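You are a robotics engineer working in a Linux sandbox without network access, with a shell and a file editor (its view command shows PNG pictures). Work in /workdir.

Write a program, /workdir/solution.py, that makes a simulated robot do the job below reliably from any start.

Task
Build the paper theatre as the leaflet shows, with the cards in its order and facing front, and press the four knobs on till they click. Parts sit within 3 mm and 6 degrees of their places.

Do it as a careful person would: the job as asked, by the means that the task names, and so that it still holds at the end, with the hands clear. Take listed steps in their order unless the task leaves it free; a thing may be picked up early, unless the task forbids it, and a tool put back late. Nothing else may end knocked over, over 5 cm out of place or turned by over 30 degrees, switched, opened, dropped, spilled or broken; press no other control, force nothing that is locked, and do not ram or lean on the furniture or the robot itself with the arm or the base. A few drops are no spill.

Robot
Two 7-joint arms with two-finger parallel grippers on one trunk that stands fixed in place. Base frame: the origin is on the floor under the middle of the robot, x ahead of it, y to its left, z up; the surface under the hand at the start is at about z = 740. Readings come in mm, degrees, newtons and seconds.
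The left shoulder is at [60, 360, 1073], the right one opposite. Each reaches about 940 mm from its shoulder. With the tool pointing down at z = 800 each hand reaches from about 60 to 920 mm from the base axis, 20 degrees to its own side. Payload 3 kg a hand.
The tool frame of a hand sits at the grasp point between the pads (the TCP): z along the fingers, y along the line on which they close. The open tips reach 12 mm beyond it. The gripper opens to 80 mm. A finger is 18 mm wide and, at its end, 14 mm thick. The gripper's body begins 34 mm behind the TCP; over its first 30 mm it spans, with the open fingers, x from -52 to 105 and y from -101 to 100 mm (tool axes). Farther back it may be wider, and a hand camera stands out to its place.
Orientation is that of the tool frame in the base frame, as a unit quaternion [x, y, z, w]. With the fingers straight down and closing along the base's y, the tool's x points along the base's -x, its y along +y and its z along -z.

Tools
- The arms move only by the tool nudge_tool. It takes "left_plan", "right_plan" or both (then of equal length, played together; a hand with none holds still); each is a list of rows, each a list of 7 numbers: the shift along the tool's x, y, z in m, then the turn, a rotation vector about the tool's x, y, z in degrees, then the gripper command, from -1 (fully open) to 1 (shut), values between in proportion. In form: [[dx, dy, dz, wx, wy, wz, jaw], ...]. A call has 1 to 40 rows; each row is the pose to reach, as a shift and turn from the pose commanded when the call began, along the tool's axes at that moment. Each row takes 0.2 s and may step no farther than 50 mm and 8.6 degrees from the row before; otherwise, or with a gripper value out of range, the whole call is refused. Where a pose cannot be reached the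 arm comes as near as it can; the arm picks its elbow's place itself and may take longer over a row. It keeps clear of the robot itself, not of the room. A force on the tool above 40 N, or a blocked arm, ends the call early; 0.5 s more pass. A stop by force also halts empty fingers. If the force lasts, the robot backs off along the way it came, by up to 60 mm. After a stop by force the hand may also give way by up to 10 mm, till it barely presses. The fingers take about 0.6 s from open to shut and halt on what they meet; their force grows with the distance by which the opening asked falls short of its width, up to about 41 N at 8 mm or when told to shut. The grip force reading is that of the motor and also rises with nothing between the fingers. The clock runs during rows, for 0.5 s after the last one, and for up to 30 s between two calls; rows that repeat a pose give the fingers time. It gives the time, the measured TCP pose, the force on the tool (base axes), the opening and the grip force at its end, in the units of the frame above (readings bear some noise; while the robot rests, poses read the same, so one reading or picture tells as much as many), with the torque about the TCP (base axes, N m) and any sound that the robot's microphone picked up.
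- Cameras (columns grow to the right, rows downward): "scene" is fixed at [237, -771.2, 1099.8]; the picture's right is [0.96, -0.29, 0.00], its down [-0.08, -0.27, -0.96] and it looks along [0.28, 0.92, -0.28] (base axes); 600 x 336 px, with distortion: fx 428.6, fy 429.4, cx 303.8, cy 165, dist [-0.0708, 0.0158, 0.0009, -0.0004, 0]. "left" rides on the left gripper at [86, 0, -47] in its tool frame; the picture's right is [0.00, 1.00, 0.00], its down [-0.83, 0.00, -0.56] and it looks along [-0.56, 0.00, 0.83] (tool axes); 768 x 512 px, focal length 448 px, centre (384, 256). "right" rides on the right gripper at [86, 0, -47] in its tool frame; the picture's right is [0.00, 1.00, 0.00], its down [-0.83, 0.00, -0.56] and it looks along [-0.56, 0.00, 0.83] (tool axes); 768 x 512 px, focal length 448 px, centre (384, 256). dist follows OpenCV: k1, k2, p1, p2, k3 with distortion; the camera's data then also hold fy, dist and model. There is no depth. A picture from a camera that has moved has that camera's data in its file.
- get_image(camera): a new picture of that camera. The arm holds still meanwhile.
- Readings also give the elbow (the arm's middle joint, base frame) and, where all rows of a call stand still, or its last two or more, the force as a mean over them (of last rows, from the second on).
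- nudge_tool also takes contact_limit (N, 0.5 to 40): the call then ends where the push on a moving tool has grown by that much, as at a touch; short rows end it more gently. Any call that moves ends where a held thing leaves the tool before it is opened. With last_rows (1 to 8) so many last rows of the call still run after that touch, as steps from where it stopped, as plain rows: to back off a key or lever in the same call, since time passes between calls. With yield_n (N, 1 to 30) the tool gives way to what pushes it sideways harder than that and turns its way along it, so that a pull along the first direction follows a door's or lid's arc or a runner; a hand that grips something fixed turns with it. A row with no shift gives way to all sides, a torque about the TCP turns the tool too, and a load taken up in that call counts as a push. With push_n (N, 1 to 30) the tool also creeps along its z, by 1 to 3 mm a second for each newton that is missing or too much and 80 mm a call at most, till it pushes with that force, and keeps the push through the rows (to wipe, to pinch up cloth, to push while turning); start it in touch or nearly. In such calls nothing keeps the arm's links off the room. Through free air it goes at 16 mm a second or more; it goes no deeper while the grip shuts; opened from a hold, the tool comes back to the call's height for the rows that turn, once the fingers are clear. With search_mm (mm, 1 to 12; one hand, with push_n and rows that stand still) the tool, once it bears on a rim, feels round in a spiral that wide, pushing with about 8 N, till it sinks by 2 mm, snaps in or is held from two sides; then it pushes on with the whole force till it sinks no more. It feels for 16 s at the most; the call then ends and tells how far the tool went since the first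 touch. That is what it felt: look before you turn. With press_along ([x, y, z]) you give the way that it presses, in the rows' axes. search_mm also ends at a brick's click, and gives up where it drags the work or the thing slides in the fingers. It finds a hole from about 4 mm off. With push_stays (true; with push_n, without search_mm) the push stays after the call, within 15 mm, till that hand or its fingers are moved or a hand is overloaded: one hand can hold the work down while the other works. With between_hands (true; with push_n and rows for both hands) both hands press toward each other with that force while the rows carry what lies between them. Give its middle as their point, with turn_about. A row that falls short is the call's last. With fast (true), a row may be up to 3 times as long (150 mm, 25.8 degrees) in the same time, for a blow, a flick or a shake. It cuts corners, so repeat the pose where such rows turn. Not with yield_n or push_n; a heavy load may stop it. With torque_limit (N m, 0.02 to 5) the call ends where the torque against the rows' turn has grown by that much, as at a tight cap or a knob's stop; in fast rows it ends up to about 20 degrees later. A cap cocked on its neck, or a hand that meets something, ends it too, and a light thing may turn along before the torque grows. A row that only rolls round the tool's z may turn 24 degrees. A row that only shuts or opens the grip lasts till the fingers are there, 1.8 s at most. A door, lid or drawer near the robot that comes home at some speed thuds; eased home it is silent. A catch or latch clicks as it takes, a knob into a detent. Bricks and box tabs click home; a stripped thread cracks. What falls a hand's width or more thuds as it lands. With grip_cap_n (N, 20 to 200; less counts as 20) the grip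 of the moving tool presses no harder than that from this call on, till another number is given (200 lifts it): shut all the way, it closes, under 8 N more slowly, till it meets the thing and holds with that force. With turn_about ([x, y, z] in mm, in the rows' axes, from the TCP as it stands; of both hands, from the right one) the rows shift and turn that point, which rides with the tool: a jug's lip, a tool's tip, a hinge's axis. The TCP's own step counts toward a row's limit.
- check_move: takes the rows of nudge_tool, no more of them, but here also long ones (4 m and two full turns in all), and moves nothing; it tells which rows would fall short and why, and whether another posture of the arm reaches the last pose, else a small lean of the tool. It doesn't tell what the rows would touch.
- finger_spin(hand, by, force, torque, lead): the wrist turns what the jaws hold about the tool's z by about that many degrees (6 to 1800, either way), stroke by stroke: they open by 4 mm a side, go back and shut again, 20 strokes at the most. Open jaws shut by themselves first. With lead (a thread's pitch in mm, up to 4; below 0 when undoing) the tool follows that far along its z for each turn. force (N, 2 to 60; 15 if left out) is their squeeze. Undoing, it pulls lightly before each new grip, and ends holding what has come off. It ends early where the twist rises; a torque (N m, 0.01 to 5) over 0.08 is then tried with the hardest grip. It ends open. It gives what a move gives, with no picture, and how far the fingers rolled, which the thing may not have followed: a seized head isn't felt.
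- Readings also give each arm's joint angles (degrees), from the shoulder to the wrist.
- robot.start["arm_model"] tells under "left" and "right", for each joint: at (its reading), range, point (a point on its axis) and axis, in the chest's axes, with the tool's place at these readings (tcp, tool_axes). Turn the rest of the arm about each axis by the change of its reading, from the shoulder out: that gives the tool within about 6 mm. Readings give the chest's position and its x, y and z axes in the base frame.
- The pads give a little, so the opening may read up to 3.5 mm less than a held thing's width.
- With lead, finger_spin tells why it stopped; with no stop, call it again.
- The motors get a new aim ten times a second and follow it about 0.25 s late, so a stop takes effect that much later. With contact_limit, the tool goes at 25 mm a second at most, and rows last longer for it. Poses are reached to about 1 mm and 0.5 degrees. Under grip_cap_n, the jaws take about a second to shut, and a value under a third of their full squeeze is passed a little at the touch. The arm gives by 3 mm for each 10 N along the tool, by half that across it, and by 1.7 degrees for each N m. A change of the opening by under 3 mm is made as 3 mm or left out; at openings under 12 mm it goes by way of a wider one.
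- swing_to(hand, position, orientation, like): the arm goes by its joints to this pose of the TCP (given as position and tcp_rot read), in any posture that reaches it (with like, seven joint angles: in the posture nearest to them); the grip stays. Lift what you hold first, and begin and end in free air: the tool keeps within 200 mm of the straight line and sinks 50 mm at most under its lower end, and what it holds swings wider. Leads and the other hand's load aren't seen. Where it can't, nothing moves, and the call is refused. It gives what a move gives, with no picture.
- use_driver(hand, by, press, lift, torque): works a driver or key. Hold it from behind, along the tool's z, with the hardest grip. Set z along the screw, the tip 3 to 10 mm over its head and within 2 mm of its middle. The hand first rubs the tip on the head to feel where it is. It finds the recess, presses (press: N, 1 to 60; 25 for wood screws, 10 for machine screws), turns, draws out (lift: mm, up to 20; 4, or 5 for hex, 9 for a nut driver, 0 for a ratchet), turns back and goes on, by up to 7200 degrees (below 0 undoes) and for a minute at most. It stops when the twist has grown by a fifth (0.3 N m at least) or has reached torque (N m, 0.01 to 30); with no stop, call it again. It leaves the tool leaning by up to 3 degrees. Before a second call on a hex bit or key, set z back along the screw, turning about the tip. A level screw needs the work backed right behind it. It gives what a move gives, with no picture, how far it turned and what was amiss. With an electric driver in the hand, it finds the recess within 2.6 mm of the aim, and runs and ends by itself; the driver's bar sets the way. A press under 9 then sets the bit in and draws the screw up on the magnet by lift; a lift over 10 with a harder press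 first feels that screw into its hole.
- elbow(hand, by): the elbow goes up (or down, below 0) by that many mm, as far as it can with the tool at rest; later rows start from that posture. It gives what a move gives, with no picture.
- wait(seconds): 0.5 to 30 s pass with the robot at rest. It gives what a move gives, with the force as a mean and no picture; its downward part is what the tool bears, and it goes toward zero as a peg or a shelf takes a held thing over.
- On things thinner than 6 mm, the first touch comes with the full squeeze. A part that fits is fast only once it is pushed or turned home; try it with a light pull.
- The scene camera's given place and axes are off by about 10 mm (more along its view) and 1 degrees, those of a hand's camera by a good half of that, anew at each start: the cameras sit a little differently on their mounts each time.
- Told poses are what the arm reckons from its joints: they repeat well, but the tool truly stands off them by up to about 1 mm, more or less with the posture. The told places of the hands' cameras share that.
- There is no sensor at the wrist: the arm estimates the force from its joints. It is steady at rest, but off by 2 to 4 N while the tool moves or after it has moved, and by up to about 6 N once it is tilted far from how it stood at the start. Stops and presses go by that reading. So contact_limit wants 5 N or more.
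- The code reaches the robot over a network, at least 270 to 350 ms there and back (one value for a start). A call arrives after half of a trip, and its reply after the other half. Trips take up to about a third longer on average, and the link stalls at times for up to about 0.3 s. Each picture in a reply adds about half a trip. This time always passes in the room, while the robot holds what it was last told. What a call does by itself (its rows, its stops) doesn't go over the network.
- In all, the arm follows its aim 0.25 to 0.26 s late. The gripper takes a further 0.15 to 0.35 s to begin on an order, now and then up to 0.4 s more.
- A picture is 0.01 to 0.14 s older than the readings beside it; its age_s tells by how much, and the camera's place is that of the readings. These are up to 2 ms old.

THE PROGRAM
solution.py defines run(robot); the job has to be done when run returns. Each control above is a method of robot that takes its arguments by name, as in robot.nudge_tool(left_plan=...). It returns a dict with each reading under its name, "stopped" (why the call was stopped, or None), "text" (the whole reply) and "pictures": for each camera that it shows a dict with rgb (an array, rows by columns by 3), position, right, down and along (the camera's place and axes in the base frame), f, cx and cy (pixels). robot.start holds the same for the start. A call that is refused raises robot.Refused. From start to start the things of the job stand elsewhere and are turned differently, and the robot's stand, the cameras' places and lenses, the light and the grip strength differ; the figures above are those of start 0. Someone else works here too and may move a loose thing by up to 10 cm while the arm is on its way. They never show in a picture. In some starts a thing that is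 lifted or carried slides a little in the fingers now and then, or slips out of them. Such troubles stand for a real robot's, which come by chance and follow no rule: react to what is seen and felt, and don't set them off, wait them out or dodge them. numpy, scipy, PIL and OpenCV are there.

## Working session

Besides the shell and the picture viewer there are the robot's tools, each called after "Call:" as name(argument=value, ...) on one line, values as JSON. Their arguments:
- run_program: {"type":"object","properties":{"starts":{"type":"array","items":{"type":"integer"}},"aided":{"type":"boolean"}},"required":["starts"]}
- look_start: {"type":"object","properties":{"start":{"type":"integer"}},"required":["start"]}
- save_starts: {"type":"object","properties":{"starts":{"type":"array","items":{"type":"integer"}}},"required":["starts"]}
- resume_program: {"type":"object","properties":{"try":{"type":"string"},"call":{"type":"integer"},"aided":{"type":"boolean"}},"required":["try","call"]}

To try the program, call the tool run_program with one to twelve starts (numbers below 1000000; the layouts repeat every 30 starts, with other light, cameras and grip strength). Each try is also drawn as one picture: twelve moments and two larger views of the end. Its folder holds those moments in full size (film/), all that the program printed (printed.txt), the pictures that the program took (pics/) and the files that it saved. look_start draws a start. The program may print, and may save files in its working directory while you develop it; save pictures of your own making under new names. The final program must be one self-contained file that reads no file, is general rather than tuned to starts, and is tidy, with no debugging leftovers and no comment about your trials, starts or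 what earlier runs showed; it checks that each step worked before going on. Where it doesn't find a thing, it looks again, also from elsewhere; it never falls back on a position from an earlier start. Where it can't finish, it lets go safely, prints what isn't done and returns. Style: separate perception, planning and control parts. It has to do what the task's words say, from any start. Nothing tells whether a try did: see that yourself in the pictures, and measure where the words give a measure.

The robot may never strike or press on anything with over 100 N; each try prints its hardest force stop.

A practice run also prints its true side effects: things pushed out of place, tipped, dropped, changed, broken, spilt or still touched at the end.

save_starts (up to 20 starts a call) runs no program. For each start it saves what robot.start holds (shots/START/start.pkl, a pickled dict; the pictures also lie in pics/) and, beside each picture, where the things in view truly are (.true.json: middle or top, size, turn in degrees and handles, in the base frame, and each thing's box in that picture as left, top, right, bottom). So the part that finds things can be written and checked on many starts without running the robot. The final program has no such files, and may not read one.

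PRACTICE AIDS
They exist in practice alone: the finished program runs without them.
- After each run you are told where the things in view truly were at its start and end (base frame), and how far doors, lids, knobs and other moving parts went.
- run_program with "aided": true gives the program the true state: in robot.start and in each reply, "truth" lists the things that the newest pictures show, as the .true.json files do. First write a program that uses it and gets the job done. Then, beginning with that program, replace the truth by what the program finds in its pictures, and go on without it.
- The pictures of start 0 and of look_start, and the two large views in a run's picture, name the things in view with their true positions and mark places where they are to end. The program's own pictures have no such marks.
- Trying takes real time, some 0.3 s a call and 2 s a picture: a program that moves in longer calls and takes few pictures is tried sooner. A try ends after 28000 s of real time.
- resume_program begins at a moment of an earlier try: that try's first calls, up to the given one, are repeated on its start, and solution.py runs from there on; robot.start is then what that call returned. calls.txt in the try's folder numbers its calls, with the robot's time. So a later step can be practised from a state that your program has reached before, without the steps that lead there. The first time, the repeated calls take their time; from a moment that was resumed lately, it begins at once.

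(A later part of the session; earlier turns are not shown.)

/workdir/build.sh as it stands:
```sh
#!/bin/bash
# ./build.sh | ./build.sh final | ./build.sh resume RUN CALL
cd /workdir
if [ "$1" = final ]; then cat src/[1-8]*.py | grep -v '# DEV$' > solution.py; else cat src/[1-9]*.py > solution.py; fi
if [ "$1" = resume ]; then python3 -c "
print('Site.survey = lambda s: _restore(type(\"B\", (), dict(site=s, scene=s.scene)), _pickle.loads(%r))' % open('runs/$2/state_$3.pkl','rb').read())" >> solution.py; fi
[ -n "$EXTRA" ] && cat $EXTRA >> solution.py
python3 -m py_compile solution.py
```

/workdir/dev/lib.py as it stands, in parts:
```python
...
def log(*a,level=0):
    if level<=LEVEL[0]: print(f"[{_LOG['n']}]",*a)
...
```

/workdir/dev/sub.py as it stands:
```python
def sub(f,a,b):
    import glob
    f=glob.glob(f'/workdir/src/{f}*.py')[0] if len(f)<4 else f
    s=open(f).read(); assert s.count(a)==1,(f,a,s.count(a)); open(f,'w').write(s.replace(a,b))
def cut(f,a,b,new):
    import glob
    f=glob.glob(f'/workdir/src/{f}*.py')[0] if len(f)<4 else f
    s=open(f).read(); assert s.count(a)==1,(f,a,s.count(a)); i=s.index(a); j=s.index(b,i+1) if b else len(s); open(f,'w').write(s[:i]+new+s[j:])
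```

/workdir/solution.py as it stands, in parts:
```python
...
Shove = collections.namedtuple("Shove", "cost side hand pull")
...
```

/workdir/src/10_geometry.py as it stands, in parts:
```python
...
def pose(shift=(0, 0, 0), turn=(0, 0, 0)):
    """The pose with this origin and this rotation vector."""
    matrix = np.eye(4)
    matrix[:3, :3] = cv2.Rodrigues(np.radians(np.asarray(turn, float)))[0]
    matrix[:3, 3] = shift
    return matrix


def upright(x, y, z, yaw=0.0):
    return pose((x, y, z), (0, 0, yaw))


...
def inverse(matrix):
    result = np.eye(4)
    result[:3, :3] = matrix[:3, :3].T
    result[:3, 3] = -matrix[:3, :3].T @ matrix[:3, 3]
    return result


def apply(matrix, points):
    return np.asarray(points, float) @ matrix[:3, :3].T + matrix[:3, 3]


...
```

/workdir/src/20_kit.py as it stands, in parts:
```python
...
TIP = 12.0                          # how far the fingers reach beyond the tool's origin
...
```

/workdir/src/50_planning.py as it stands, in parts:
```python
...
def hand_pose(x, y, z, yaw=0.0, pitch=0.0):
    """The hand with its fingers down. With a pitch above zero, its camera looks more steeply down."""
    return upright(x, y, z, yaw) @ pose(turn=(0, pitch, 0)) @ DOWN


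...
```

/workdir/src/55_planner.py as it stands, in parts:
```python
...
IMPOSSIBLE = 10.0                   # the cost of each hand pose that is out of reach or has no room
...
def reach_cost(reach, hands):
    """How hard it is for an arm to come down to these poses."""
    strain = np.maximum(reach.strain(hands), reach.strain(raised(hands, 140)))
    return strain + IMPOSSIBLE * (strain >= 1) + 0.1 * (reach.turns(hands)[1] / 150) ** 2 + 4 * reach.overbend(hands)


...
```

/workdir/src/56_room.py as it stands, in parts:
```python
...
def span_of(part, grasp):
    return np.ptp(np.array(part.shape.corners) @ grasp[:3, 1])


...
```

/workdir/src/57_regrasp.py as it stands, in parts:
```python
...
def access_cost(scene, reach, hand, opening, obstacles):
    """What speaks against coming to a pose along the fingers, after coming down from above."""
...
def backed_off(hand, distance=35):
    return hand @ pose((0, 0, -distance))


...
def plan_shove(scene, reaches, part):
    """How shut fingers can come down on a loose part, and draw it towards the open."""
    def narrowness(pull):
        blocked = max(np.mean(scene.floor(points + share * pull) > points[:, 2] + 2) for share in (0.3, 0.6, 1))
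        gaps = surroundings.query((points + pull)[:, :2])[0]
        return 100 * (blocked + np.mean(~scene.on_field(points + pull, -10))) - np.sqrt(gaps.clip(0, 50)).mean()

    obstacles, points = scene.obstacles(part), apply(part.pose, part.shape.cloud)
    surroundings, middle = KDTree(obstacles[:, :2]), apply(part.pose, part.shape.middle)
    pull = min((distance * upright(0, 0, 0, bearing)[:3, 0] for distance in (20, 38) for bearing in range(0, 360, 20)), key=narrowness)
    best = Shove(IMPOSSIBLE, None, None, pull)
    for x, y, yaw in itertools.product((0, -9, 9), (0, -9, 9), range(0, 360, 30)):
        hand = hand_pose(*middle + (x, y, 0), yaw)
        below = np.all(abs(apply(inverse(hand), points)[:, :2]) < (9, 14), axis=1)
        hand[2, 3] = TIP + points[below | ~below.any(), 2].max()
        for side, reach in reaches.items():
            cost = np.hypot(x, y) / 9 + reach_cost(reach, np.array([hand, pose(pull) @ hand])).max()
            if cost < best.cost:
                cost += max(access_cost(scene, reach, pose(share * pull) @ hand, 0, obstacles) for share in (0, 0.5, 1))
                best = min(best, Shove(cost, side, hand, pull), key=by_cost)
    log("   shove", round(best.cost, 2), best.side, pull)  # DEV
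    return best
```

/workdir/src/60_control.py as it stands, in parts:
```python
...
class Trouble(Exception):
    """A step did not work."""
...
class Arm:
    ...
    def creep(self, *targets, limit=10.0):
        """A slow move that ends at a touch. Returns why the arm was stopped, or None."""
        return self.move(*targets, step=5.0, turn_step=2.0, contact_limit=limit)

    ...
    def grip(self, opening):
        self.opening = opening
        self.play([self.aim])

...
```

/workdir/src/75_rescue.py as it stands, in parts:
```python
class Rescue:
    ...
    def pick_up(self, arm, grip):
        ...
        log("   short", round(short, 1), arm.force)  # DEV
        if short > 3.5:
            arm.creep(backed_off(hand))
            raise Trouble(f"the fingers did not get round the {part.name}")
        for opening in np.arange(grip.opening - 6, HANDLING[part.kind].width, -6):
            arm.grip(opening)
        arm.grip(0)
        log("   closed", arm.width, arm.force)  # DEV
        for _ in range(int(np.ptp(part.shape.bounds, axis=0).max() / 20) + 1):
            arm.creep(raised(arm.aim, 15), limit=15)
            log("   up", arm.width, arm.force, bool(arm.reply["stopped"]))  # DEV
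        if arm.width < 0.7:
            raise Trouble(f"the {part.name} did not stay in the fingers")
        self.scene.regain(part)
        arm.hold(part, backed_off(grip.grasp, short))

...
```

```bash
cd /workdir && cat src/56_room.py src/50_planning.py; cat dev/t41.py dev/t40.py dev/x_lost.py dev/x_drop.py
```

```text
Slide = collections.namedtuple("Slide", "cost side part grasp way")
FRICTION_RADIUS = 105.0             # of the stage on the table: it tells how the stage turns when a post is pulled


def span_of(part, grasp):
    return np.ptp(np.array(part.shape.corners) @ grasp[:3, 1])


def stance(part, grasp):
    """How a part that is held by this grasp can be put on a level floor.

    A flat part goes down as it hangs in an upright hand, and any other as nearly upright as the hand allows.
    """
    hand = apply(grasp, hand_corners(round(span_of(part, grasp) + 12)))
    for tilt in sorted(range(-180, 180, 3), key=abs):
        place = DOWN @ inverse(grasp) if part.kind in FLAT else pose(turn=tilt * grasp[:3, 1])
        place = raised(place, -apply(place, part.shape.corners)[:, 2].min())
        heights = apply(place, hand)[..., 2]
        if part.kind in FLAT or heights[:-6].min() > 7 and heights[-6:].min() > -1:
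            return place
    return pose()


def free_spots(scene, reach, part, grasp):
    """Different poses on the table, the best first, in which a part that is held by this grasp can be set down."""
    standing, obstacles = stance(part, grasp), scene.obstacles(part)
    margin = part.shape.bounds[1][2] + 25           # should it topple, it stays on the table
    xs, ys = (np.arange(low + margin, high - margin, 20) for low, high in zip(*scene.field))
    spots = np.array([upright(x, y, TABLE, yaw) for x in xs for y in ys for yaw in range(0, 360, 45)])
    costs = reach_cost(reach, spots @ standing @ grasp)
    for height, room in ((0, 60), (40, 125)):
        costs += room / KDTree(obstacles[obstacles[:, 2] >= TABLE + height, :2]).query(spots[:, :2, 3])[0].clip(1, room)
    options = ((cost + access_cost(scene, reach, spot @ standing @ grasp, span_of(part, grasp) + 12, obstacles), spot @ standing)
               for cost, spot in zip(np.sort(costs), spots[np.argsort(costs)]) if scene.has_room(part, spot))
    return distinct([place for _, place in sorted(itertools.islice(options, 300), key=operator.itemgetter(0))], 3, 60)


def slides(scene, base):
    """Ways along which a thing can be slid over the table: its poses, and what it may be held by for that."""
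    shares = np.linspace(0, 1, 6)
    pulls = [distance * upright(0, 0, 0, bearing)[:3, 0] for distance in (22, 43, 70, 100) for bearing in range(0, 360, 30)]
    kinds = ("wall", "roof") if base.kind == "stage" else ("wall", "card", "figure")
    handles = [part for part in scene.parts_of(base) if part.kind in kinds]
    for pull, turn in itertools.product([np.zeros(3)] + pulls, (0, -14, 14, -26, 26)) if handles else []:
        yield [pose(share * pull) @ base.pose @ upright(0, 0, 0, share * turn) for share in shares], handles
    for (x, y), pull in itertools.product(POSTS, pulls) if base.kind == "stage" else []:
        way = [base.pose]
        for share in np.diff(shares):
            post = apply(way[-1], (x, y, 0))
            lever = post - way[-1][:3, 3]
            turn = np.degrees(np.cross(lever, share * pull)[2] / (lever @ lever + FRICTION_RADIUS ** 2))
            way.append(pose(post + share * pull, (0, 0, turn)) @ pose(-post) @ way[-1])
        yield way, [Thing("post", post_tip_shape(depth), upright(x, y, POST_TOP - depth), base) for depth in (18, 3)]


def slide_cost(scene, base, way):
    """What speaks against sliding a thing along a way: things in the way, and ending far from where it stood."""
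    if not all(scene.has_room(base, place) for place in way[2:]):
        return np.inf
    moved, away = (length(offset(start, way[-1]).reshape(2, 3)) / (45, 27) for start in (way[0], base.seat))
    return 0.6 + 0.15 * moved.sum() + (away.max() > 1) * (0.5 if base.kind == "stage" else 5)


def outlook(scene, reaches, steps):
    """How hard these steps will be, by reach alone."""
    costs = [min(costs.min() for _, _, costs in transfers(scene, reaches, *job)) for step in steps for job in step]
    return 0.25 * np.minimum(costs, 3 + np.array(costs) / 20).sum()


def best_handle(scene, reaches, way, handles):
    """The easiest way to hold a thing while it slides along a way."""
    best = Slide(IMPOSSIBLE, None, None, None, way)
    for part, (side, reach) in itertools.product(handles, reaches.items()):
        costs, hands = grasps(part.kind)
        opening, base = HANDLING[part.kind].opening, part.parent
        for cost, grasp in zip(costs + reach_cost(reach, np.array(way)[:, None] @ part.local @ hands).max(axis=0), hands):
            if cost < best.cost:
                cost += room_cost(part.pose @ grasp, opening, scene.obstacles(part))
                cost += room_cost(way[-1] @ part.local @ grasp, opening, scene.obstacles(base, *scene.parts_of(base)))
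            if cost < best.cost - 0.05:
                best = Slide(cost, side, part, grasp, way)
    return best


def plan_slide(scene, reaches, steps, transfer):
    """A slide of the stage or of a stand that makes an awkward transfer easier, or None."""
    options = []
    for base in filter(None, (scene["stage"], transfer.part.parent)):
        for way, handles in list(slides(scene, base)):
            cost = slide_cost(scene, base, way)
            if cost < np.inf:
                with scene.supposing(base, way[-1]):
                    cost += outlook(scene, reaches, steps)
                    least = min(costs.min() for job in steps[0] for _, _, costs in transfers(scene, reaches, *job))
                options.append((cost + least, cost, base, way, handles))
    best, lowest = None, transfer.cost + outlook(scene, reaches, steps)
    for bound, cost, base, way, handles in sorted(options, key=lambda option: option[0]):
        if bound >= lowest:
            break
        with scene.supposing(base, way[-1]):
            cost += plan_transfer(scene, reaches, steps[0]).cost
        slide = best_handle(scene, reaches, way, handles if cost < lowest else [])
        if slide.part is not None and cost + slide.cost / 2 < lowest:
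            best, lowest = slide, cost + slide.cost / 2
    return best


# ======================================================================================================================
# Planning
# ======================================================================================================================

DOWN = np.diag([-1.0, 1.0, -1.0, 1.0])      # fingers down, the camera on the robot's side


def hand_pose(x, y, z, yaw=0.0, pitch=0.0):
    """The hand with its fingers down. With a pitch above zero, its camera looks more steeply down."""
    return upright(x, y, z, yaw) @ pose(turn=(0, pitch, 0)) @ DOWN


def looking_at(point, distance, yaw, pitch=0.0):
    """The pose of a hand whose camera has the point in the middle of the picture's free part."""
    return hand_pose(*point, yaw, pitch) @ pose(-Eye.MOUNT[:3, 3] - distance * unit((-0.47, 0, 0.88)))


class Reach:
    """What one arm can reach, from the robot's own model of it."""

    def __init__(self, side, start):
        model = start["arm_model"][side]
        points = np.array(model["point"])
        axis = np.array(model["tool_axes"][2])
        to_tool = np.array(model["tcp"]) - points[5]
        self.shoulder = np.array(start["chest position"]) + points[0]
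        self.full_length = length(points[3] - points[1]) + length(points[5] - points[3])
        self.tool_length = to_tool @ axis
        self.wrist_offset = length(to_tool - self.tool_length * axis)
        self.sign = 1 if side == "left" else -1
        self.roll_middle = np.mean(model["range"][6])
        self.roll_range = np.ptp(model["range"][6]) / 2

    def spare_length(self, hands):
        """How much farther the arm could stretch at these poses."""
        ray = ((self.shoulder - hands[..., None, :3, 3]) @ hands[..., :3, :3])[..., 0, :]
        return self.full_length - np.hypot(ray[..., 2] + self.tool_length, length(ray[..., :2]) - self.wrist_offset)

    def wrist(self, hand):
        """About where the forearm ends."""
        aside = unit(apply(inverse(hand), self.shoulder)[:2])
        return apply(hand, (*self.wrist_offset * aside, -self.tool_length))

    def turns(self, hands):
        """The hand's yaw, counted the way the wrist can turn, and the wrist's roll from the middle of its range."""
        yaw = np.degrees(np.arctan2(-hands[..., 1, 0] - hands[..., 0, 1], hands[..., 1, 1] - hands[..., 0, 0]))
        bearing = np.degrees(np.arctan2(hands[..., 1, 3] - self.shoulder[1], hands[..., 0, 3] - self.shoulder[0]))
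        roll = wrap(self.sign * (yaw - bearing) - self.roll_middle)
        return bearing + self.sign * (roll + self.roll_middle), roll

    def strain(self, hands):
        """Zero for a comfortable pose, and 1 or more for one that is out of reach."""
        spare_roll = self.roll_range - abs(self.turns(hands)[1])
        return np.maximum((45 - self.spare_length(hands)) / 41, (60 - spare_roll) / 42).clip(0) ** 2

    def overbend(self, hands):
        """How much more the fingers point away from the shoulder than the wrist allows with ease at that distance."""
        ray = hands[..., :2, 3] - self.shoulder[:2]
        return ((unit(ray) * hands[..., :2, 2]).sum(axis=-1) - np.maximum(0.3, (length(ray) - 400) / 500)).clip(0)

    def split(self, hand):
        """The hand's yaw, and its lean as a rotation vector."""
        yaw = self.turns(hand)[0]
        return yaw, offset(np.eye(4), hand @ DOWN @ upright(0, 0, 0, -yaw))[3:]

    def path(self, start, end, step, turn_step):
        """Poses on the straight way from start to end, with the wrist turning the way round that it can."""
        (yaw0, lean0), (yaw1, lean1) = self.split(start), self.split(end)
        shift = end[:3, 3] - start[:3, 3]
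        count = int(max(length(shift) / step, np.hypot(yaw1 - yaw0, length(lean1 - lean0)) / turn_step)) + 1
        shares = np.arange(1, count + 1) / count
        if length(shift) / count > 15 or abs(yaw1 - yaw0) / count > 4:
            shares = np.append(shares - 0.5 / count, 1)
        return [pose(start[:3, 3] + share * shift, lean0 + share * (lean1 - lean0))
                @ upright(0, 0, 0, yaw0 + share * (yaw1 - yaw0)) @ DOWN for share in shares]


from lib import *
for run,n,k in (('027_start12',130,'figure'),('027_start3',305,'figure'),('027_start9',100,'figure'),('027_start3',166,'knob')):
    sc,R=state(run,n); part=[p for p in sc.lost if p.kind==k][0]; t=time.time(); r=plan_pickup(sc,R,part)
    if r:
        S=free_spots(sc,R[r[0]],part,r[1].grasp); print([s[:2,3] for s in S],(S[0]@r[1].grasp)[:3,2],round(time.time()-t)); part.local=S[0]
        if k=='figure': plan_pickup(sc,R,part)
    else: plan_shove(sc,R,part)
from lib import *
import re
recs={}
for f in sorted(glob.glob('cases/*.pkl')):
    tag=os.path.basename(f)[:-4]
    if sys.argv[1:] and not any(re.search(a,tag) for a in sys.argv[1:]): continue
    run,n,kind,name,P,locs=pickle.load(open(f,'rb'))
    if run not in recs: recs={run:(load(run),looks(run),pickle.load(open(glob.glob(f'/workdir/runs/{run}/state*')[0],'rb')))}
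    rec,L,st=recs[run]; sc=situation(rec,L[n])[0]; sc.leaflet=Thing('leaflet',leaflet_shape(),st['leaflet']); sc.field=st['field']
    for t,l in zip(sc.things,locs): t.local=l
    part=Thing(kind,figure_shape(FIGURE_PROFILES[name]) if kind=='figure' else globals()[kind+'_shape'](),P,name=name)
    part.home=sc[next(k for k in STANDS if STANDS[k].part==kind)]
    R={s:Reach(s,rec[0][2]) for s in OTHER}; t=time.time(); print(tag,round(np.degrees(np.arccos(P[2,2].clip(-1,1)))),end=' '); r=plan_pickup(sc,R,part) or plan_shove(sc,R,part)
    if time.time()-t>5: print('   %.0fs'%(time.time()-t))


# resume just after a real slip-out, from the state saved before that PICK; ends once the part is on the stage
_survey0 = Site.survey
def _survey(s):
    _survey0(s)
    if not s.scene.lost:
        plan = plan_transfer(s.scene, s.reaches, open_steps(s.scene)[0]); arm = s.arms[plan.side]
        for a in s.arms.values(): a.aim = a.pose; a.opening = 0 if a.width < 1 else a.width
        plan.part.parent, plan.part.local = None, arm.pose @ inverse(plan.grasp); s.scene.lose(plan.part)
    s.scene._part = s.scene.lost[0]
Site.survey = _survey
_adv0 = Builder.advance
def _adv(b, steps):
    if b.scene._part.parent is b.scene['stage'] or getattr(b, '_done', 0): b.setbacks = 99
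    else: b._done = 1; _adv0(b, steps)
Builder.advance = _adv


def _build(b):
    S, sc, H = b.site, b.scene, b.handler
    S.survey(); _snapshot(b)
    rng = np.random.default_rng(int(sc['stage'].pose[0, 3] * 10))
    figs = list(rng.permutation(list(FIGURE_COLOURS))); cards = list(rng.permutation(list(CARD_COLOURS)))
    for name in [figs[0], 'knob', figs[1], cards[0], 'wall', cards[1]]:
        job = [j for st in building_steps() for j in st if j[0] == name]
        plan = plan_transfer(sc, S.reaches, job); arm, part = S.arms[plan.side], plan.part
        with b.attempt():
            if not (H.seize(arm, part, plan.grasp) or H.seize(arm, part, plan.grasp)): continue
            H.lift(arm, part, plan.grasp)
            if rng.random() < 0.4: arm.glide(raised(arm.aim, rng.uniform(40, 110)))
            else:
                shift = (sc['stage'].pose[:3, 3] - arm.aim[:3, 3]) * (1, 1, 0) * rng.uniform(0.1, 0.55)
                S.go(arm, pose(shift) @ arm.aim @ upright(0, 0, 0, rng.uniform(-15, 15)))
            arm.load = None; sc.lose(part); arm.grip(OPEN); log('DROP', name)
        b.free_hands(); b.setbacks = 0
        for k in range(6):
            if part not in sc.lost or b.setbacks > 3: break
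            _snapshot(b)
            with b.attempt(): Rescue(H, part).run()
            b.free_hands()
        log('RESULT', name, part not in sc.lost and part.parent.name, k)
Builder.build = _build
_print = print
def print(*a, **k):
    if k or not str(a[0]).startswith(('Setback', 'Not done')): _print(*a, **k)
```

```bash
cd /workdir/dev && cat > /tmp/e.py <<'EOF'
from sub import *
cut('57','    pull = min((distance * upright(0, 0, 0, bearing)','    log("   shove"','''    pulls = [distance * upright(0, 0, 0, bearing)[:3, 0] for distance in (20, 38) for bearing in range(0, 360, 20)]
    best, scores = Shove(IMPOSSIBLE, None, None, None), np.array([narrowness(pull) for pull in pulls])
    for index, x, y, yaw in itertools.product(np.argsort(scores)[:6], (0, -9, 9), (0, -9, 9), range(0, 360, 20)):
        hand, pull = hand_pose(*middle + (x, y, 0), yaw), pulls[index]
        below = np.all(abs(apply(inverse(hand), points)[:, :2]) < (9, 14), axis=1)
        hand[2, 3] = TIP + points[below | ~below.any(), 2].max()
        for side, reach in reaches.items():
            cost = scores[index] - scores.min() + np.hypot(x, y) / 9 + reach_cost(reach, np.array([hand, pose(pull) @ hand])).max()
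            if cost < best.cost:
                cost += max(access_cost(scene, reach, pose(share * pull) @ hand, 0, obstacles) for share in (0, 0.5, 1))
                best = min(best, Shove(cost, side, hand, pull), key=by_cost)
''')
sub('57','best.side, pull)  # DEV','best.side, best.pull)  # DEV')
sub('75','''        for _ in range(int(np.ptp(''','''        if arm.width > max(grip.span, span_of(part, grip.grasp)) + (1.3 if part.kind == "card" else 5):
            arm.grip(grip.opening)
            arm.creep(backed_off(hand))
            raise Trouble(f"the fingers caught more than the {part.name}")
        for _ in range(int(np.ptp(''')
EOF
PYTHONPATH=. python3 /tmp/e.py; cd ..; ./build.sh; cd dev; cat lib.py | head -40; time python3 t41.py
```

```text
import glob,json,pickle,sys,time,os
os.environ.setdefault('OPENBLAS_NUM_THREADS','1')
for _f in sorted(glob.glob('/workdir/src/[1-8]*.py')): exec(compile(open(_f).read(),_f,'exec'))
from scipy.spatial.transform import Rotation as Rot
def reading(d,h):
    M=np.eye(4); M[:3,:3]=Rot.from_quat(d[h+'_tcp_rot']).as_matrix(); M[:3,3]=d[h+'_position']; return M
def truth(s):
    th={}
    for c in ['scene','left','right']:
        for t in json.load(open(f'/workdir/shots/{s%30}/pics/000_{c}.true.json'))['things']: th[(t['name'],tuple(t['centre']))]=t
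    L=list(th.values()); g=lambda n:[t for t in L if t['name']==n]
    P=lambda t,z=740:upright(t['centre'][0],t['centre'][1],z,t['yaw'])
    o={'stage':P(g('theatre stage')[0]),'roof':P(g('theatre roof')[0])}
    o['card rack']=P(g('mountain card')[0])@pose((0,-42,0))
    w=g('side wall'); c=(np.array(w[0]['centre'])+w[1]['centre'])/2; o['wall stand']=upright(c[0],c[1],740,w[0]['yaw'])
    o['figure stand']=P(g('tree figure')[0])@pose((-55,0,0))
    o['knob strip']=P(g('roof knob')[0])@pose((67.5,0,0))
    return o
def overlay(view,things,world,sc=2,rot=True):
    im=cv2.resize(np.clip(view.rgb,0,255).astype(np.uint8)[:,:,::-1],None,fx=sc,fy=sc,interpolation=cv2.INTER_CUBIC)
    for t in things:
        tr=Trace(view,t,world).search(2.5)
        ok=((np.abs(tr.places)<1)&(tr.strengths>0.1)).any(1)
        for q,o in zip(tr.pixels,ok): cv2.circle(im,tuple(np.round((q+.5)*sc-.5).astype(int)),1,(255,0,0) if o else (0,0,255),-1)
    return cv2.rotate(im,cv2.ROTATE_180) if rot else im
np.set_printoptions(precision=2,suppress=True,linewidth=200)
def load(run):
    f=open(glob.glob(f'/workdir/runs/{run}')[0]+'/rec.pkl','rb'); out=[]
    while True:
        try: n,kw,r=pickle.load(f)
        except Exception: break
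        out.append((n,kw,r))
    return out
def decode(p):
    return {**p,'rgb':cv2.imdecode(p['rgb'],1)}
def views_of(run):
    rec=load(run); eyes={'left':Eye(),'right':Eye()}; last=rec[0][2]; out=[]
    for i,(n,kw,r) in enumerate(rec):
        if 'left_position' in r: last=r
        if n=='get_image':
[0]    pickup 10.29 ('left', array([ -0.  , -11.5 , -11.  , -69.28,  69.28,  69.28]), 0, np.float64(46.0))
[array([458.37, 104.62]), array([473.92, 104.62]), array([493.92, 120.18])] [ 0. -0. -1.] 4
[0]    pickup 5.56 ('right', array([  0.  , -11.5 , -11.  , -69.28, -69.28, -69.28]), 0, np.float64(46.0))
[0]    pickup 20.0 None
[0]    shove 1.35 left [  3.47 -19.7    0.  ]
[0]    pickup 20.0 None
[0]    shove 10.0 None None
[0]    pickup 20.0 None
[0]    shove 0.0 right [-10.    17.32   0.  ]
real	0m22.493s
user	0m22.334s
sys	0m0.068s
```

```bash
cd /workdir && cat src/55_planner.py; sed -n 1,311p src/40_scene.py
```

```text
# How each kind of thing is handled: its width in the fingers, their opening around it, the grasp point in the thing,
# the shifts and tilts within its plane that a grasp may have, and how far above its seat it enters and is let go.
Handling = collections.namedtuple("Handling", "width opening point shifts tilts entry release")
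HANDLING = {"figure": Handling(4.0, 22, (0, 0, 26), (0,), (0, -9, 9, -16, 16), TAB, 0),
            "wall": Handling(13.0, 32, (0, -2.5, 100), (0, -20, 20), (0, -8, 8, -16, 16), FOOT, 0),
            "card": Handling(2.0, 18, (0, 0, 100), (0, -25, 25), (0, -8, 8, -16, 16), WALL_TOP - FLOOR, 15),
            "roof": Handling(14.0, 36, (0, 0, 25), (0,), (0, -8, 8, -16, 16), POST_TOP - WALL_TOP, 0),
            "knob": Handling(16.5, 32, (0, 0, 15), (0,), (0,), POST_TOP - ROOF_TOP, 0),
            "post": Handling(5.0, 24, (0, 0, 0), (0,), (0,), 0, 0)}
IMPOSSIBLE = 10.0                   # the cost of each hand pose that is out of reach or has no room
FACING = ((90, -3), (60, -3), (120, -3))
ASKANCE = ((10, 15), (50, 15), (130, 15), (170, 15))
Transfer = collections.namedtuple("Transfer", "cost side part grasp seat")


def building_steps():
    """The steps of the leaflet. Each lists its parts: a name and the poses on the stage that are right for it."""
    steps = [[(name, [upright(x, y, FLOOR - TAB, yaw) for yaw in (0, 180)]) for name, (x, y) in zip(FIGURE_COLOURS, SLOTS)],
             [("wall", [upright(side * WALL_X, BOX_MIDDLE, FLOOR - FOOT, -90 * side)]) for side in SIGNS]]
    steps += [[(name, [upright(0, BOX_MIDDLE + y, FLOOR)])] for name, y in zip(CARD_COLOURS, GROOVES)]
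    steps += [[("roof", [upright(0, BOX_MIDDLE, WALL_TOP, yaw) for yaw in (0, 180)])]]
    return steps + [[("knob", [upright(x, y, ROOF_TOP, yaw) for yaw in range(0, 360, 30)]) for x, y in POSTS]]


def open_steps(scene):
    """What is left to do of the leaflet's steps."""
    taken = [part.seat[:3, 3] for part in scene.parts_of(scene["stage"])]
    steps = [[(name, seats) for name, seats in step if all(length(seats[0][:3, 3] - place) > 1 for place in taken)]
             for step in building_steps()]
    return [step for step in steps if step]


@functools.cache
def grasps(kind):
    """The ways to hold a thing: their costs, and the tool's poses in the thing's frame."""
    way = HANDLING[kind]
    choices = list(itertools.product(way.shifts, way.tilts, range(0, 360, 90 if kind in ("knob", "post") else 180)))
    return (np.array([(shift / 50) ** 2 + (tilt / 30) ** 2 for shift, tilt, _ in choices]),
            np.array([pose(np.add(way.point, (shift, 0, 0)), (0, tilt, 0)) @ upright(0, 0, 0, yaw) @ DOWN
                      for shift, tilt, yaw in choices]))


def reach_cost(reach, hands):
    """How hard it is for an arm to come down to these poses."""
    strain = np.maximum(reach.strain(hands), reach.strain(raised(hands, 140)))
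    return strain + IMPOSSIBLE * (strain >= 1) + 0.1 * (reach.turns(hands)[1] / 150) ** 2 + 4 * reach.overbend(hands)


def crowding(hand, opening, points):
    """How near the hand comes to the points on its way down to a pose: from 1 on it is too near."""
    boxes = hand_boxes(opening)
    boxes[:, 2, 0] = -260
    local = apply(inverse(hand), points)
    local = local[(length(local[:, :2]) < 125) & (local[:, 2] < 18), None]
    gaps = length(np.maximum(0, np.maximum(boxes[..., 0] - local, local - boxes[..., 1]))).min(axis=0, initial=99)
    body_gap, finger_gap = gaps[:-6].min(), gaps[-6:].min()
    return max(0.0, (16 - body_gap) / 11, (3 - finger_gap) / 2) ** 2


def room_cost(hand, opening, points):
    cost = crowding(hand, opening, points)
    return cost + IMPOSSIBLE * (cost >= 1)


def can_look(reach, hand, obstacles):
    return reach.strain(hand) < 0.4 and hand[0, 3] > 300 and not crowding(hand, 80, obstacles)


def viewpoints(scene, reach, base, distance, sides):
    """The hand poses from which an arm's camera can look at a thing from the given sides (its yaw and the pitch)."""
    hands = [looking_at(base.pose[:3, 3] + (0, 0, 45), distance, yaw_of(base.pose) + sign * yaw, pitch)
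             for yaw, pitch in sides for sign in SIGNS]
    leaflet = scene.obstacles(*scene.things)
    return [hand for hand in hands if can_look(reach, hand, leaflet)]


def circling(scene, reach, point, distance):
    """Up to four hand poses from which an arm's camera sees a point from different sides."""
    def is_blind(hand):
        return hidden_from((hand @ Eye.MOUNT)[:3, 3], [point + (0, 0, 20)], scene.things)[0]

    leaflet, hands = scene.obstacles(*scene.things), []
    for yaw in range(0, 360, 20):
        options = [looking_at(point, distance, yaw, pitch) for pitch in (0, 18, -15)]
        hands += sorted((hand for hand in options if can_look(reach, hand, leaflet)), key=is_blind)[:1]
    hands = list(itertools.filterfalse(is_blind, hands)) or hands
    hands.sort(key=lambda hand: reach.turns(hand)[1])
    return [hands[index] for index in sorted(set(np.linspace(0, len(hands) - 1, 4 * bool(hands)).round().astype(int)))]


def stepping_back(scene, reach, hand):
    """A pose near this one from which the camera also sees what is now straight below it."""
    leaflet = scene.obstacles(*scene.things)
    hands = [pose(shift * unit(hand[:3, 0] * (1, 1, 0))) @ hand @ pose(turn=(0, pitch, 0)) for shift, pitch in ((80, 0), (40, 10), (0, 20))]
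    return min(hands, key=lambda other: max(reach.strain(other), 0.3) + crowding(other, 0, leaflet))


def transfers(scene, reaches, name, seats):
    """For each loose part of that name and each arm: the costs, by reach alone, of all seats and grasps."""
    stage = scene["stage"]
    for part in scene.things:
        if part.name == name and part.parent is not stage:
            costs, hands = grasps(part.kind)
            at_seats = stage.pose @ np.array(seats)[:, None] @ hands
            for side, reach in reaches.items():
                yield part, side, costs + reach_cost(reach, part.pose @ hands) + reach_cost(reach, at_seats)


def plan_transfer(scene, reaches, step):
    """The easiest way to bring one of a step's parts to its seat."""
    options = [Transfer(cost, side, part, grasps(part.kind)[1][grasp], seats[seat]) for name, seats in step
               for part, side, costs in transfers(scene, reaches, name, seats)
               for (seat, grasp), cost in np.ndenumerate(costs)]
    obstacles = functools.cache(scene.obstacles)
    best = options[0]._replace(cost=np.inf)
    for option in sorted(options, key=lambda option: option.cost):
        cost, _, part, grasp, seat = option
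        way = HANDLING[part.kind]
        for hand in (grasp, part.pose @ grasp, raised(scene["stage"].pose @ seat @ grasp, way.release)):
            if cost < best.cost:
                cost += room_cost(hand, way.opening, part.shape.cloud if hand is grasp else obstacles(part))
        if cost < best.cost:
            best = option._replace(cost=cost)
    return best


Match = collections.namedtuple("Match", "merit share pose")


def best_match(matches):
    """The best of the matches, where the earlier ones win a near tie."""
    return functools.reduce(lambda best, match: match if match.merit > best.merit + 0.5 else best, matches)


class Scene:
    """All that is known about the things on the table and in the hands."""

    BASES = ("stage", "roof", *STANDS)
    PLAY = {"figure": (0.15, 0.15, 0.1, 1.0, 0.05, 0.6), "wall": (0.15, 0.15, 0.1, 1.0, 0.05, 0.1),
            "card": (0.4, 0.2, 0.1, 1.0, 0.05, 0.15), "knob": (0.3, 0.3, 0.5, 0.5, 0.5, 0.1),
            "roof": (0.4, 0.4, 0.3, 0.1, 0.1, 0.3)}
    LEANS = {"card": (-2, 2, 0, -3.6, 3.6, -1, 1), "wall": (WALL_LEAN, 0, WALL_LEAN / 2)}
    HELD = (0.7, 0.35, 0.7, 0.4, 0.3, 0.04)
    SURE = 0.78                     # a thing is surely at a place where this share of its edges shows

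    def __init__(self):
        self.things = []
        self.lost = []
        self.leaflet = None
        self.field = None           # corners of the part of the table that the kit takes up

    def __getitem__(self, name):
        return next(thing for thing in self.things if thing.name == name)

    def missing(self):
        return [kind for kind in self.BASES if all(thing.kind != kind for thing in self.things)]

    def bases(self):
        return [thing for thing in self.things if thing.parent is None]

    def parts_of(self, base):
        return [thing for thing in self.things if thing.parent is base]

    def sight_stage(self, view):
        """The stage's pose in a camera that is not calibrated yet, or None where the view does not show it well."""
        stage = stocked("stage")[0]
        known = "stage" not in self.missing()
        for fresh in (False, True)[not known:]:
            places = sweep([view], top_features([stage]), *WORKSPACE, range(0, 360, 3), 3) if fresh else [self["stage"].pose]
            guesses = [pose(nearer * unit(view.pose[:3, 3] - place[:3, 3]) + (x, y, 0)) @ place
                       for x, y in ((0, 0), (7, 0), (-7, 0), (0, 7), (0, -7))[:1 if fresh else 5]
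                       for nearer in (0, -10, 10, -20, 20) for place in places]
            if best_fit(view, [stage], stage, guesses, ANY_POSE, 10, enough=0.88) >= 0.85:
                if not known:
                    self.things.append(stage)
                seen = inverse(view.pose) @ stage.pose
                whole = tally(view, [stage], [stage])[1] > 110
                self["stage"].local = levelled(stage.pose, TABLE)
                return seen if whole else None
        return None

    def discover(self, kind, views):
        """Looks all over the table for a thing that is not known yet."""
        def trials():
            for place in sweep(views, top_features(family), *WORKSPACE, range(-180, 0, 3), 8):
                family[0].local = place
                worth = [Trace(view, family[0], self.things).weights.sum() * unit(view.pose[:3, 3] - place[:3, 3])[2] ** 0.5
                         for view in views]
                yield from [(views[index], place) for index in np.argsort(worth)[:-3:-1]]

        family = stocked(kind)
        self.things += family
        if not self._settle(family[0], trials(), 0.66):
            self.forget(family[0])

    def stake_out(self, views):
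        """Notes where the kit stands, and finds the leaflet behind the stage by its long edge on the table."""
        for base in self.bases():
            base.seat = base.pose
        corners = np.vstack([base.footprint(base.pose, 12) for base in self.bases()])
        self.field = corners.min(axis=0), corners.max(axis=0)
        clues = (("edge", 0, 1.0), ("paper", 6, 1.0), ("paper", -6, -1.0), ("bare", -8, 0.5), ("bare", -20, 0.5))
        features = [(x, y, 0, kind, 0, weight) for x in range(-200, 201, 10) for kind, y, weight in clues]
        place = sweep(views, features, self["stage"].pose[:2, 3] + (190, 0), (100, 200), np.arange(-105, -75, 0.5), 1)[0]
        self.leaflet = Thing("leaflet", leaflet_shape(), place)
        log("KIT", {b.name[:5]: (*b.pose[:2, 3].round(1).tolist(), round(yaw_of(b.pose), 1)) for b in self.bases() + [self.leaflet]})  # DEV

    def forget(self, base):
        self.things = [thing for thing in self.things if not base.carries(thing)]

    def lose(self, part):
        """A part is loose from now on. Its pose only tells where it was last."""
        part.attach(None)
        self.forget(part)
        self.lost = [part] + [other for other in self.lost if other is not part]

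    def regain(self, part):
        self.lost.remove(part)
        self.things.append(part)

    def install(self, part, base, seat):
        """A part sits in a seat from now on. A card on the stage sets the walls upright."""
        part.parent, part.local, part.seat = base, seat, seat
        for wall in self.walls() if (part.kind, base.kind) == ("card", "stage") else ():
            wall.local = wall.seat

    def adopt(self, part, seats):
        """Takes a loose part back as it is, if it is in one of the seats or stands as in a new kit. Tells whether it is."""
        for base, seat in seats:
            shift, turn = length(offset(base.pose @ seat, part.pose).reshape(2, 3))
            unpressed = (part.kind, base.kind) == ("knob", "stage") and length(offset(seat, part.seat)[:3]) > 1
            if shift < 3 and turn < (16 if part.kind == "knob" else 9) and not unpressed:
                self.install(part, base, seat)
                break
        else:
            if part.kind != "roof" or length(offset(levelled(part.pose, TABLE), part.pose)) > 2.5:
                return False
        self.regain(part)
        return True

    def _agreement(self, view, base):
        """How well the view has the expected edges of a thing and its parts. Those of the thing count more."""
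        found, expected = 3 * tally(view, self.things, [base]) + tally(view, self.things, self.parts_of(base))
        return Match(found - 0.5 * expected, found / (expected + 6), base.local)

    def _align(self, view, base):
        """Fits a thing from near its place: first by what is firm about it, then by the parts that may lean."""
        family = [base] + self.parts_of(base)
        firm = [thing for thing in family if thing.kind not in self.LEANS]
        fit([view], self.things, {base: ON_TABLE}, 10, traced=firm)
        found, expected = tally(view, self.things, firm)
        if found < 0.55 * expected - 2:
            return Match(0.0, 0.0, base.local)
        for part in family[1:]:
            self.focus(view, part)
        fit([view], self.things, {base: ON_TABLE}, 4)
        return self._agreement(view, base)

    def _settle(self, base, trials, least_share, least_merit=0.0):
        """Aligns a thing from one place after another, and keeps the best result. Tells whether any is good enough."""
        family = [base] + self.parts_of(base)
        best = before = [thing.local for thing in family]
        for view, place in trials:
            if all(length(place[:2, 3] - other.pose[:2, 3]) > 40 for other in self.bases() if other is not base):
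                for thing, local in zip(family, [place] + before[1:]):
                    thing.local = local
                merit, share, _ = self._align(view, base)
                log("   try", base.name, place[:2, 3], round(yaw_of(place)), round(share, 2), level=2)  # DEV
                if share > least_share and merit > least_merit:
                    best, least_share = [thing.local for thing in family], share
                if least_share > self.SURE:
                    break
        for thing, local in zip(family, best):
            thing.local = local
        return best is not before

    def follow(self, view, base):
        """Brings a thing on the table up to date with a view. Tells whether the view shows it."""
        def trials():
            yield view, known
            features = top_features([base] + self.parts_of(base), view)
            for place in sweep([view], features, known[:2, 3], (130, 130), yaw_of(known) + np.arange(-36, 37, 2), 6):
                yield view, place

        known = base.local = levelled(base.local, TABLE)
        fit([view], self.things, {base: ON_TABLE}, 8)
        merit, share, _ = self._agreement(view, base)
        log("   follow", base.name, round(share, 2), offset(known, base.local), level=1)  # DEV
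        passable = share > (0.5 if length(offset(known, base.local)) < 3 else 0.62)
        if share > self.SURE or self._settle(base, trials(), max(0.62, share + 0.02), merit) or passable:
            log("      then", round(self._agreement(view, base).share, 2), offset(known, base.local), level=1 + (share > self.SURE))  # DEV
            return True
        base.local = known
        return False

    def refresh(self, views):
        """Brings all things that the views show well up to date. A falling part may have knocked them."""
        for base in self.bases():
            view = max(views, key=lambda view: tally(view, self.things, [base])[0])
            if view.shows(apply(base.pose, base.shape.patches), []).all() and self.follow(view, base):
                for part in self.parts_of(base):
                    self.focus(view, part, (-7, -3) * (base.kind == "wall stand"))

    def strays(self, view, but):
        """The things on the table that the view should show well, but does not show at their places."""
        tallies = {base: tally(view, self.things, [base]) for base in self.bases() if base is not but}
        log("   others", {b.name: (t[0] / (t[1] + 1e-9) * np.array([1, 0]) + (0, t[1])).round(2).tolist() for b, t in tallies.items() if t[1] > 25 and t[0] < 0.6 * t[1]}, level=2)  # DEV
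        return [base for base, (found, expected) in tallies.items() if found < 0.5 * expected - 15]

    def focus(self, view, part, more_leans=()):
        """Fits a part closely in the place where it stands, whichever way it leans. Returns its support."""
        if Trace(view, part, self.things).weights.sum() < 5:
            return 0.0
        leans = self.LEANS.get(part.kind, (0,)) + more_leans
        guesses = [part.local] + [part.seat @ pose(turn=(lean, 0, 0)) for lean in leans]
        return best_fit(view, self.things, part, guesses, 2 * np.array(self.PLAY[part.kind]), 4, enough=0.85)

    def is_seated(self, view, part):
        share = self.focus(view, part)
        error = offset(part.seat, part.local)
        log("   VERIFY", part.name, round(share, 2), error)  # DEV
        return share > 0.55 and length(error[:3]) < 3 and length(error[3:]) < 6

    def walls(self):
        return [part for part in self.parts_of(self["stage"]) if part.kind == "wall"]

    def gauge_walls(self, view):
        """Finds how the walls on the stage lean."""
        shares = [self.focus(view, wall) for wall in self.walls()]
        log("   walls", np.array(shares), [offset(w.seat, w.local)[3].round(1) for w in self.walls()])  # DEV
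        fit([view], self.things, {self["stage"]: ON_TABLE}, 4)

    def find_in_hand(self, view, pads):
        """Fits a held part closely. It may lean between the fingers, or have slid. Tells whether the view shows it."""
        def settle(guess, slack=self.HELD, radius=6):
            pads.local = guess
            fit([view], self.things, {pads: slack}, radius)
            found, expected = tally(view, self.things, [part])
            return Match(found - 0.5 * expected, found / (expected + 2), pads.local)

        def closely(seat):
            leans = (0, -0.7, 0.7, -1.4, 1.4) if part.kind in self.LEANS else (0,)
            return best_match(settle(seat @ pose(turn=(lean, 0, 0))) for lean in leans)

        part, before = self.parts_of(pads)[0], pads.local
        held = closely(pads.seat)
        down = unit(-view.hand[2, :3] * (1, 0, 1))
        turns = (0, -4, 4, -9, 9, -15, 15) if held.share < 0.7 and part.kind not in ("figure", "knob") else (0,)
        seat = best_match(settle(pose(slip * down) @ pads.seat @ pose(turn=(0, turn, 0)), (2, 0.35, 2, 0.4, len(turns) / 2, 0.04), 10)
                          for slip in range(0, 25, 3) for turn in turns).pose
        slid = closely(seat)
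        log("   in hand", np.array(held[:2]), offset(pose(), held.pose), "| alt", np.array(slid[:2]), offset(pads.seat, seat)[[0, 2, 4]])  # DEV
        if length(offset(held.pose, slid.pose)) > 1.5 and slid.merit > max(held.merit, 0) * 1.15 + 2.5:
            log("   SLID", part.name, offset(pads.seat, seat))  # DEV
            held, pads.seat = slid, seat
        pads.local = held.pose if held.share > 0.4 else before
        return held.share > 0.4

    def gauge_load(self, view, pads, fingers):
        """Fits a flat part in one hand, from far off, by a view of the other hand. Tells whether the view shows it."""
        guesses = [pose((x, 0, z), (0, turn, 0)) for turn in (0, -10, 10, -22, 22, -38, 38)
                   for x, z in ((0, 0), (0, 6), (0, -6), (6, 0), (-6, 0), (0, 13))]
        share = best_fit(view, self.things + [fingers], pads, guesses, (4, 1, 4, 2, 8, 2), 8, enough=0.85)
        found = offset(pose(), pads.local) * (1, 0, 1, 0, 1, 0) * (share > 0.55)
        log("   GAUGED", round(share, 2), offset(pose(), pads.local))  # DEV
        pads.local = pads.seat = pose(found[:3], found[3:])
        return share > 0.55

    def name_parts(self, view, stand):
        """Tells the cards or the figures apart by the colours of their faces. Returns whether all look as they should."""
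        parts = self.parts_of(stand)
        palette, rows, half = PAINT[parts[0].kind]
        colours = []
        for part in parts:
            self.focus(view, part)
            face = half * np.sign(apply(inverse(part.pose), view.pose[:3, 3])[1])
            for xs, z in rows:
                points = apply(part.pose, [(side * x, face, z) for x in xs for side in SIGNS])
                seen = view.shows(points, self.things)
                if not seen.any():
                    return False
                colours.append(np.median(view.colours(points)[seen], axis=0))
        wanted = unit(np.reshape(list(palette.values()), (1, len(parts), -1, 3)))
        misfit = length(unit(colours).reshape(len(parts), 1, -1, 3) - wanted).mean(axis=2)
        match = linear_sum_assignment(misfit)
        log("   colours", (100 * unit(colours)).round().astype(int).tolist(), misfit[match], level=1)  # DEV
        for part, index in zip(parts, match[1]):
            part.name = list(palette)[index]
            if part.kind == "figure":
                part.shape = figure_shape(FIGURE_PROFILES[part.name])
        return misfit[match].max() < 0.3

    def vacate(self, part):
        """A part leaves its stand, whose empty slot shows from now on."""
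        stand = STANDS.get(part.parent and part.parent.kind)
        if stand and stand.slot:
            part.parent.shape.rectangle(*part.seat[:2, 3], stand.size[2], *stand.slot, hole=True)

    def obstacles(self, *left_out):
        return np.vstack([apply(thing.pose, thing.shape.cloud)
                          for thing in self.things + [self.leaflet] if thing not in left_out])

    def floor(self, points):
        """The height of the table, or of the slab of a thing on it, below each point."""
        heights = np.zeros(len(points))
        for base in self.bases():
            inside = np.all(abs(apply(inverse(base.pose), points)[:, :2]) < base.shape.bounds[1][:2], axis=1)
            heights[inside] = base.shape.patches[0][2]
        return TABLE + heights

    def on_field(self, points, margin):
        """Which of the points are in front of the leaflet and within a margin of where the kit stands."""
        near = np.all((points[:, :2] > self.field[0] - margin) & (points[:, :2] < self.field[1] + margin), axis=1)
        return near & (apply(inverse(self.leaflet.pose), points)[:, 1] < 0.57 * (points[:, 2] - TABLE))

    def has_room(self, base, place):
        """Whether a thing could stand at this place without touching the others."""
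        corners = base.footprint(place, 4)
        field = np.minimum(self.field[0], base.footprint(base.pose, 6).min(axis=0)), \
            np.maximum(self.field[1], base.footprint(base.pose, 6).max(axis=0))
        return np.all((corners >= field[0]) & (corners <= field[1])) and not any(
            cv2.intersectConvexConvex(corners, other.footprint(other.pose, 4))[0] > 0
            for other in self.bases() + [self.leaflet] if other is not base)

    @contextlib.contextmanager
    def supposing(self, base, place):
        before, base.local = base.local, place
        yield
        base.local = before

    def headroom(self):
        """The height above which the hands and their loads pass over everything on the table."""
        standing = [thing for thing in self.things if thing.parent is None or thing.parent in self.things]
        tops = [apply(thing.pose, thing.shape.corners)[:, 2].max() for thing in standing]
        return max(tops + [TABLE + POST_TOP]) + 20
```

```bash
cd /workdir && grep -hE "DROP|closed|pickup" runs/027*/log.txt | grep -v "pickup 20" | awk '{ if ($2=="DROP") printf "\n%s:", $3; else if ($2=="closed") printf " %s", $3; else printf " (skew %s)", $(NF-1) }' | sort | cut -c1-120; sed -n 1,30p src/10_geometry.py
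```

```text
boat:
boat: (skew 0,) 4.1
cloud: (skew -15,) (skew 15,) 3.6 (skew 0,) 2.3
cloud: (skew -15,) 2.4
curtain: (skew 0,) 2.3
curtain: (skew 0,) 4.3
hill: (skew -15,) 2.2
hill: (skew -30,) 5.6
house:
house:
house:
house:
house: (skew 0,) 28.8
knob:
knob:
knob: (skew 0,) 15.7 (skew 0,) 15.7 (skew 0,) 15.7
knob: (skew 0,) 15.9 (skew 0,) 15.9 (skew 0,) 16.2
knob: (skew 0,) 16.2
knob: (skew 0,) 16.4
meadow:
meadow: (skew 0,) 2.6
mountain: (skew 15,) 1.9
sky: (skew 0,) 2.5
sky: (skew 15,) 2.5
sky: (skew 48,) 0.0
tree:
tree:
tree:
tree:
tree: (skew 0,) 3.6
wall:
wall:
wall: (skew 0,) 13.0 (skew 0,) 12.7
wall: (skew 0,) 28.7 (skew 30,) 18.2 (skew -48,)
wall: (skew 30,) 20.2
"""Builds the paper theatre with two arms and their hand cameras.

The file has five parts: the kit (shapes and places), perception, planning, control and the job itself.
Lengths are in mm, angles in degrees, and a pose is a 4 x 4 matrix.
"""
import collections
import contextlib
import functools
import itertools
import operator

import cv2
import numpy as np
from scipy.linalg import block_diag
from scipy.optimize import least_squares, linear_sum_assignment
from scipy.spatial import ConvexHull, KDTree
from scipy.spatial.transform import Rotation

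# ======================================================================================================================
# Poses
# ======================================================================================================================


def pose(shift=(0, 0, 0), turn=(0, 0, 0)):
    """The pose with this origin and this rotation vector."""
    matrix = np.eye(4)
    matrix[:3, :3] = cv2.Rodrigues(np.radians(np.asarray(turn, float)))[0]
    matrix[:3, 3] = shift
    return matrix
```

```bash
cd /workdir && ./build.sh && tail -3 solution.py && cp -r src bak/src_2140
```

```text
    t = _time.time()
    _run(_Rec(robot))
    print('real', round(_time.time() - t), 'cpu', round(_time.process_time()))
```

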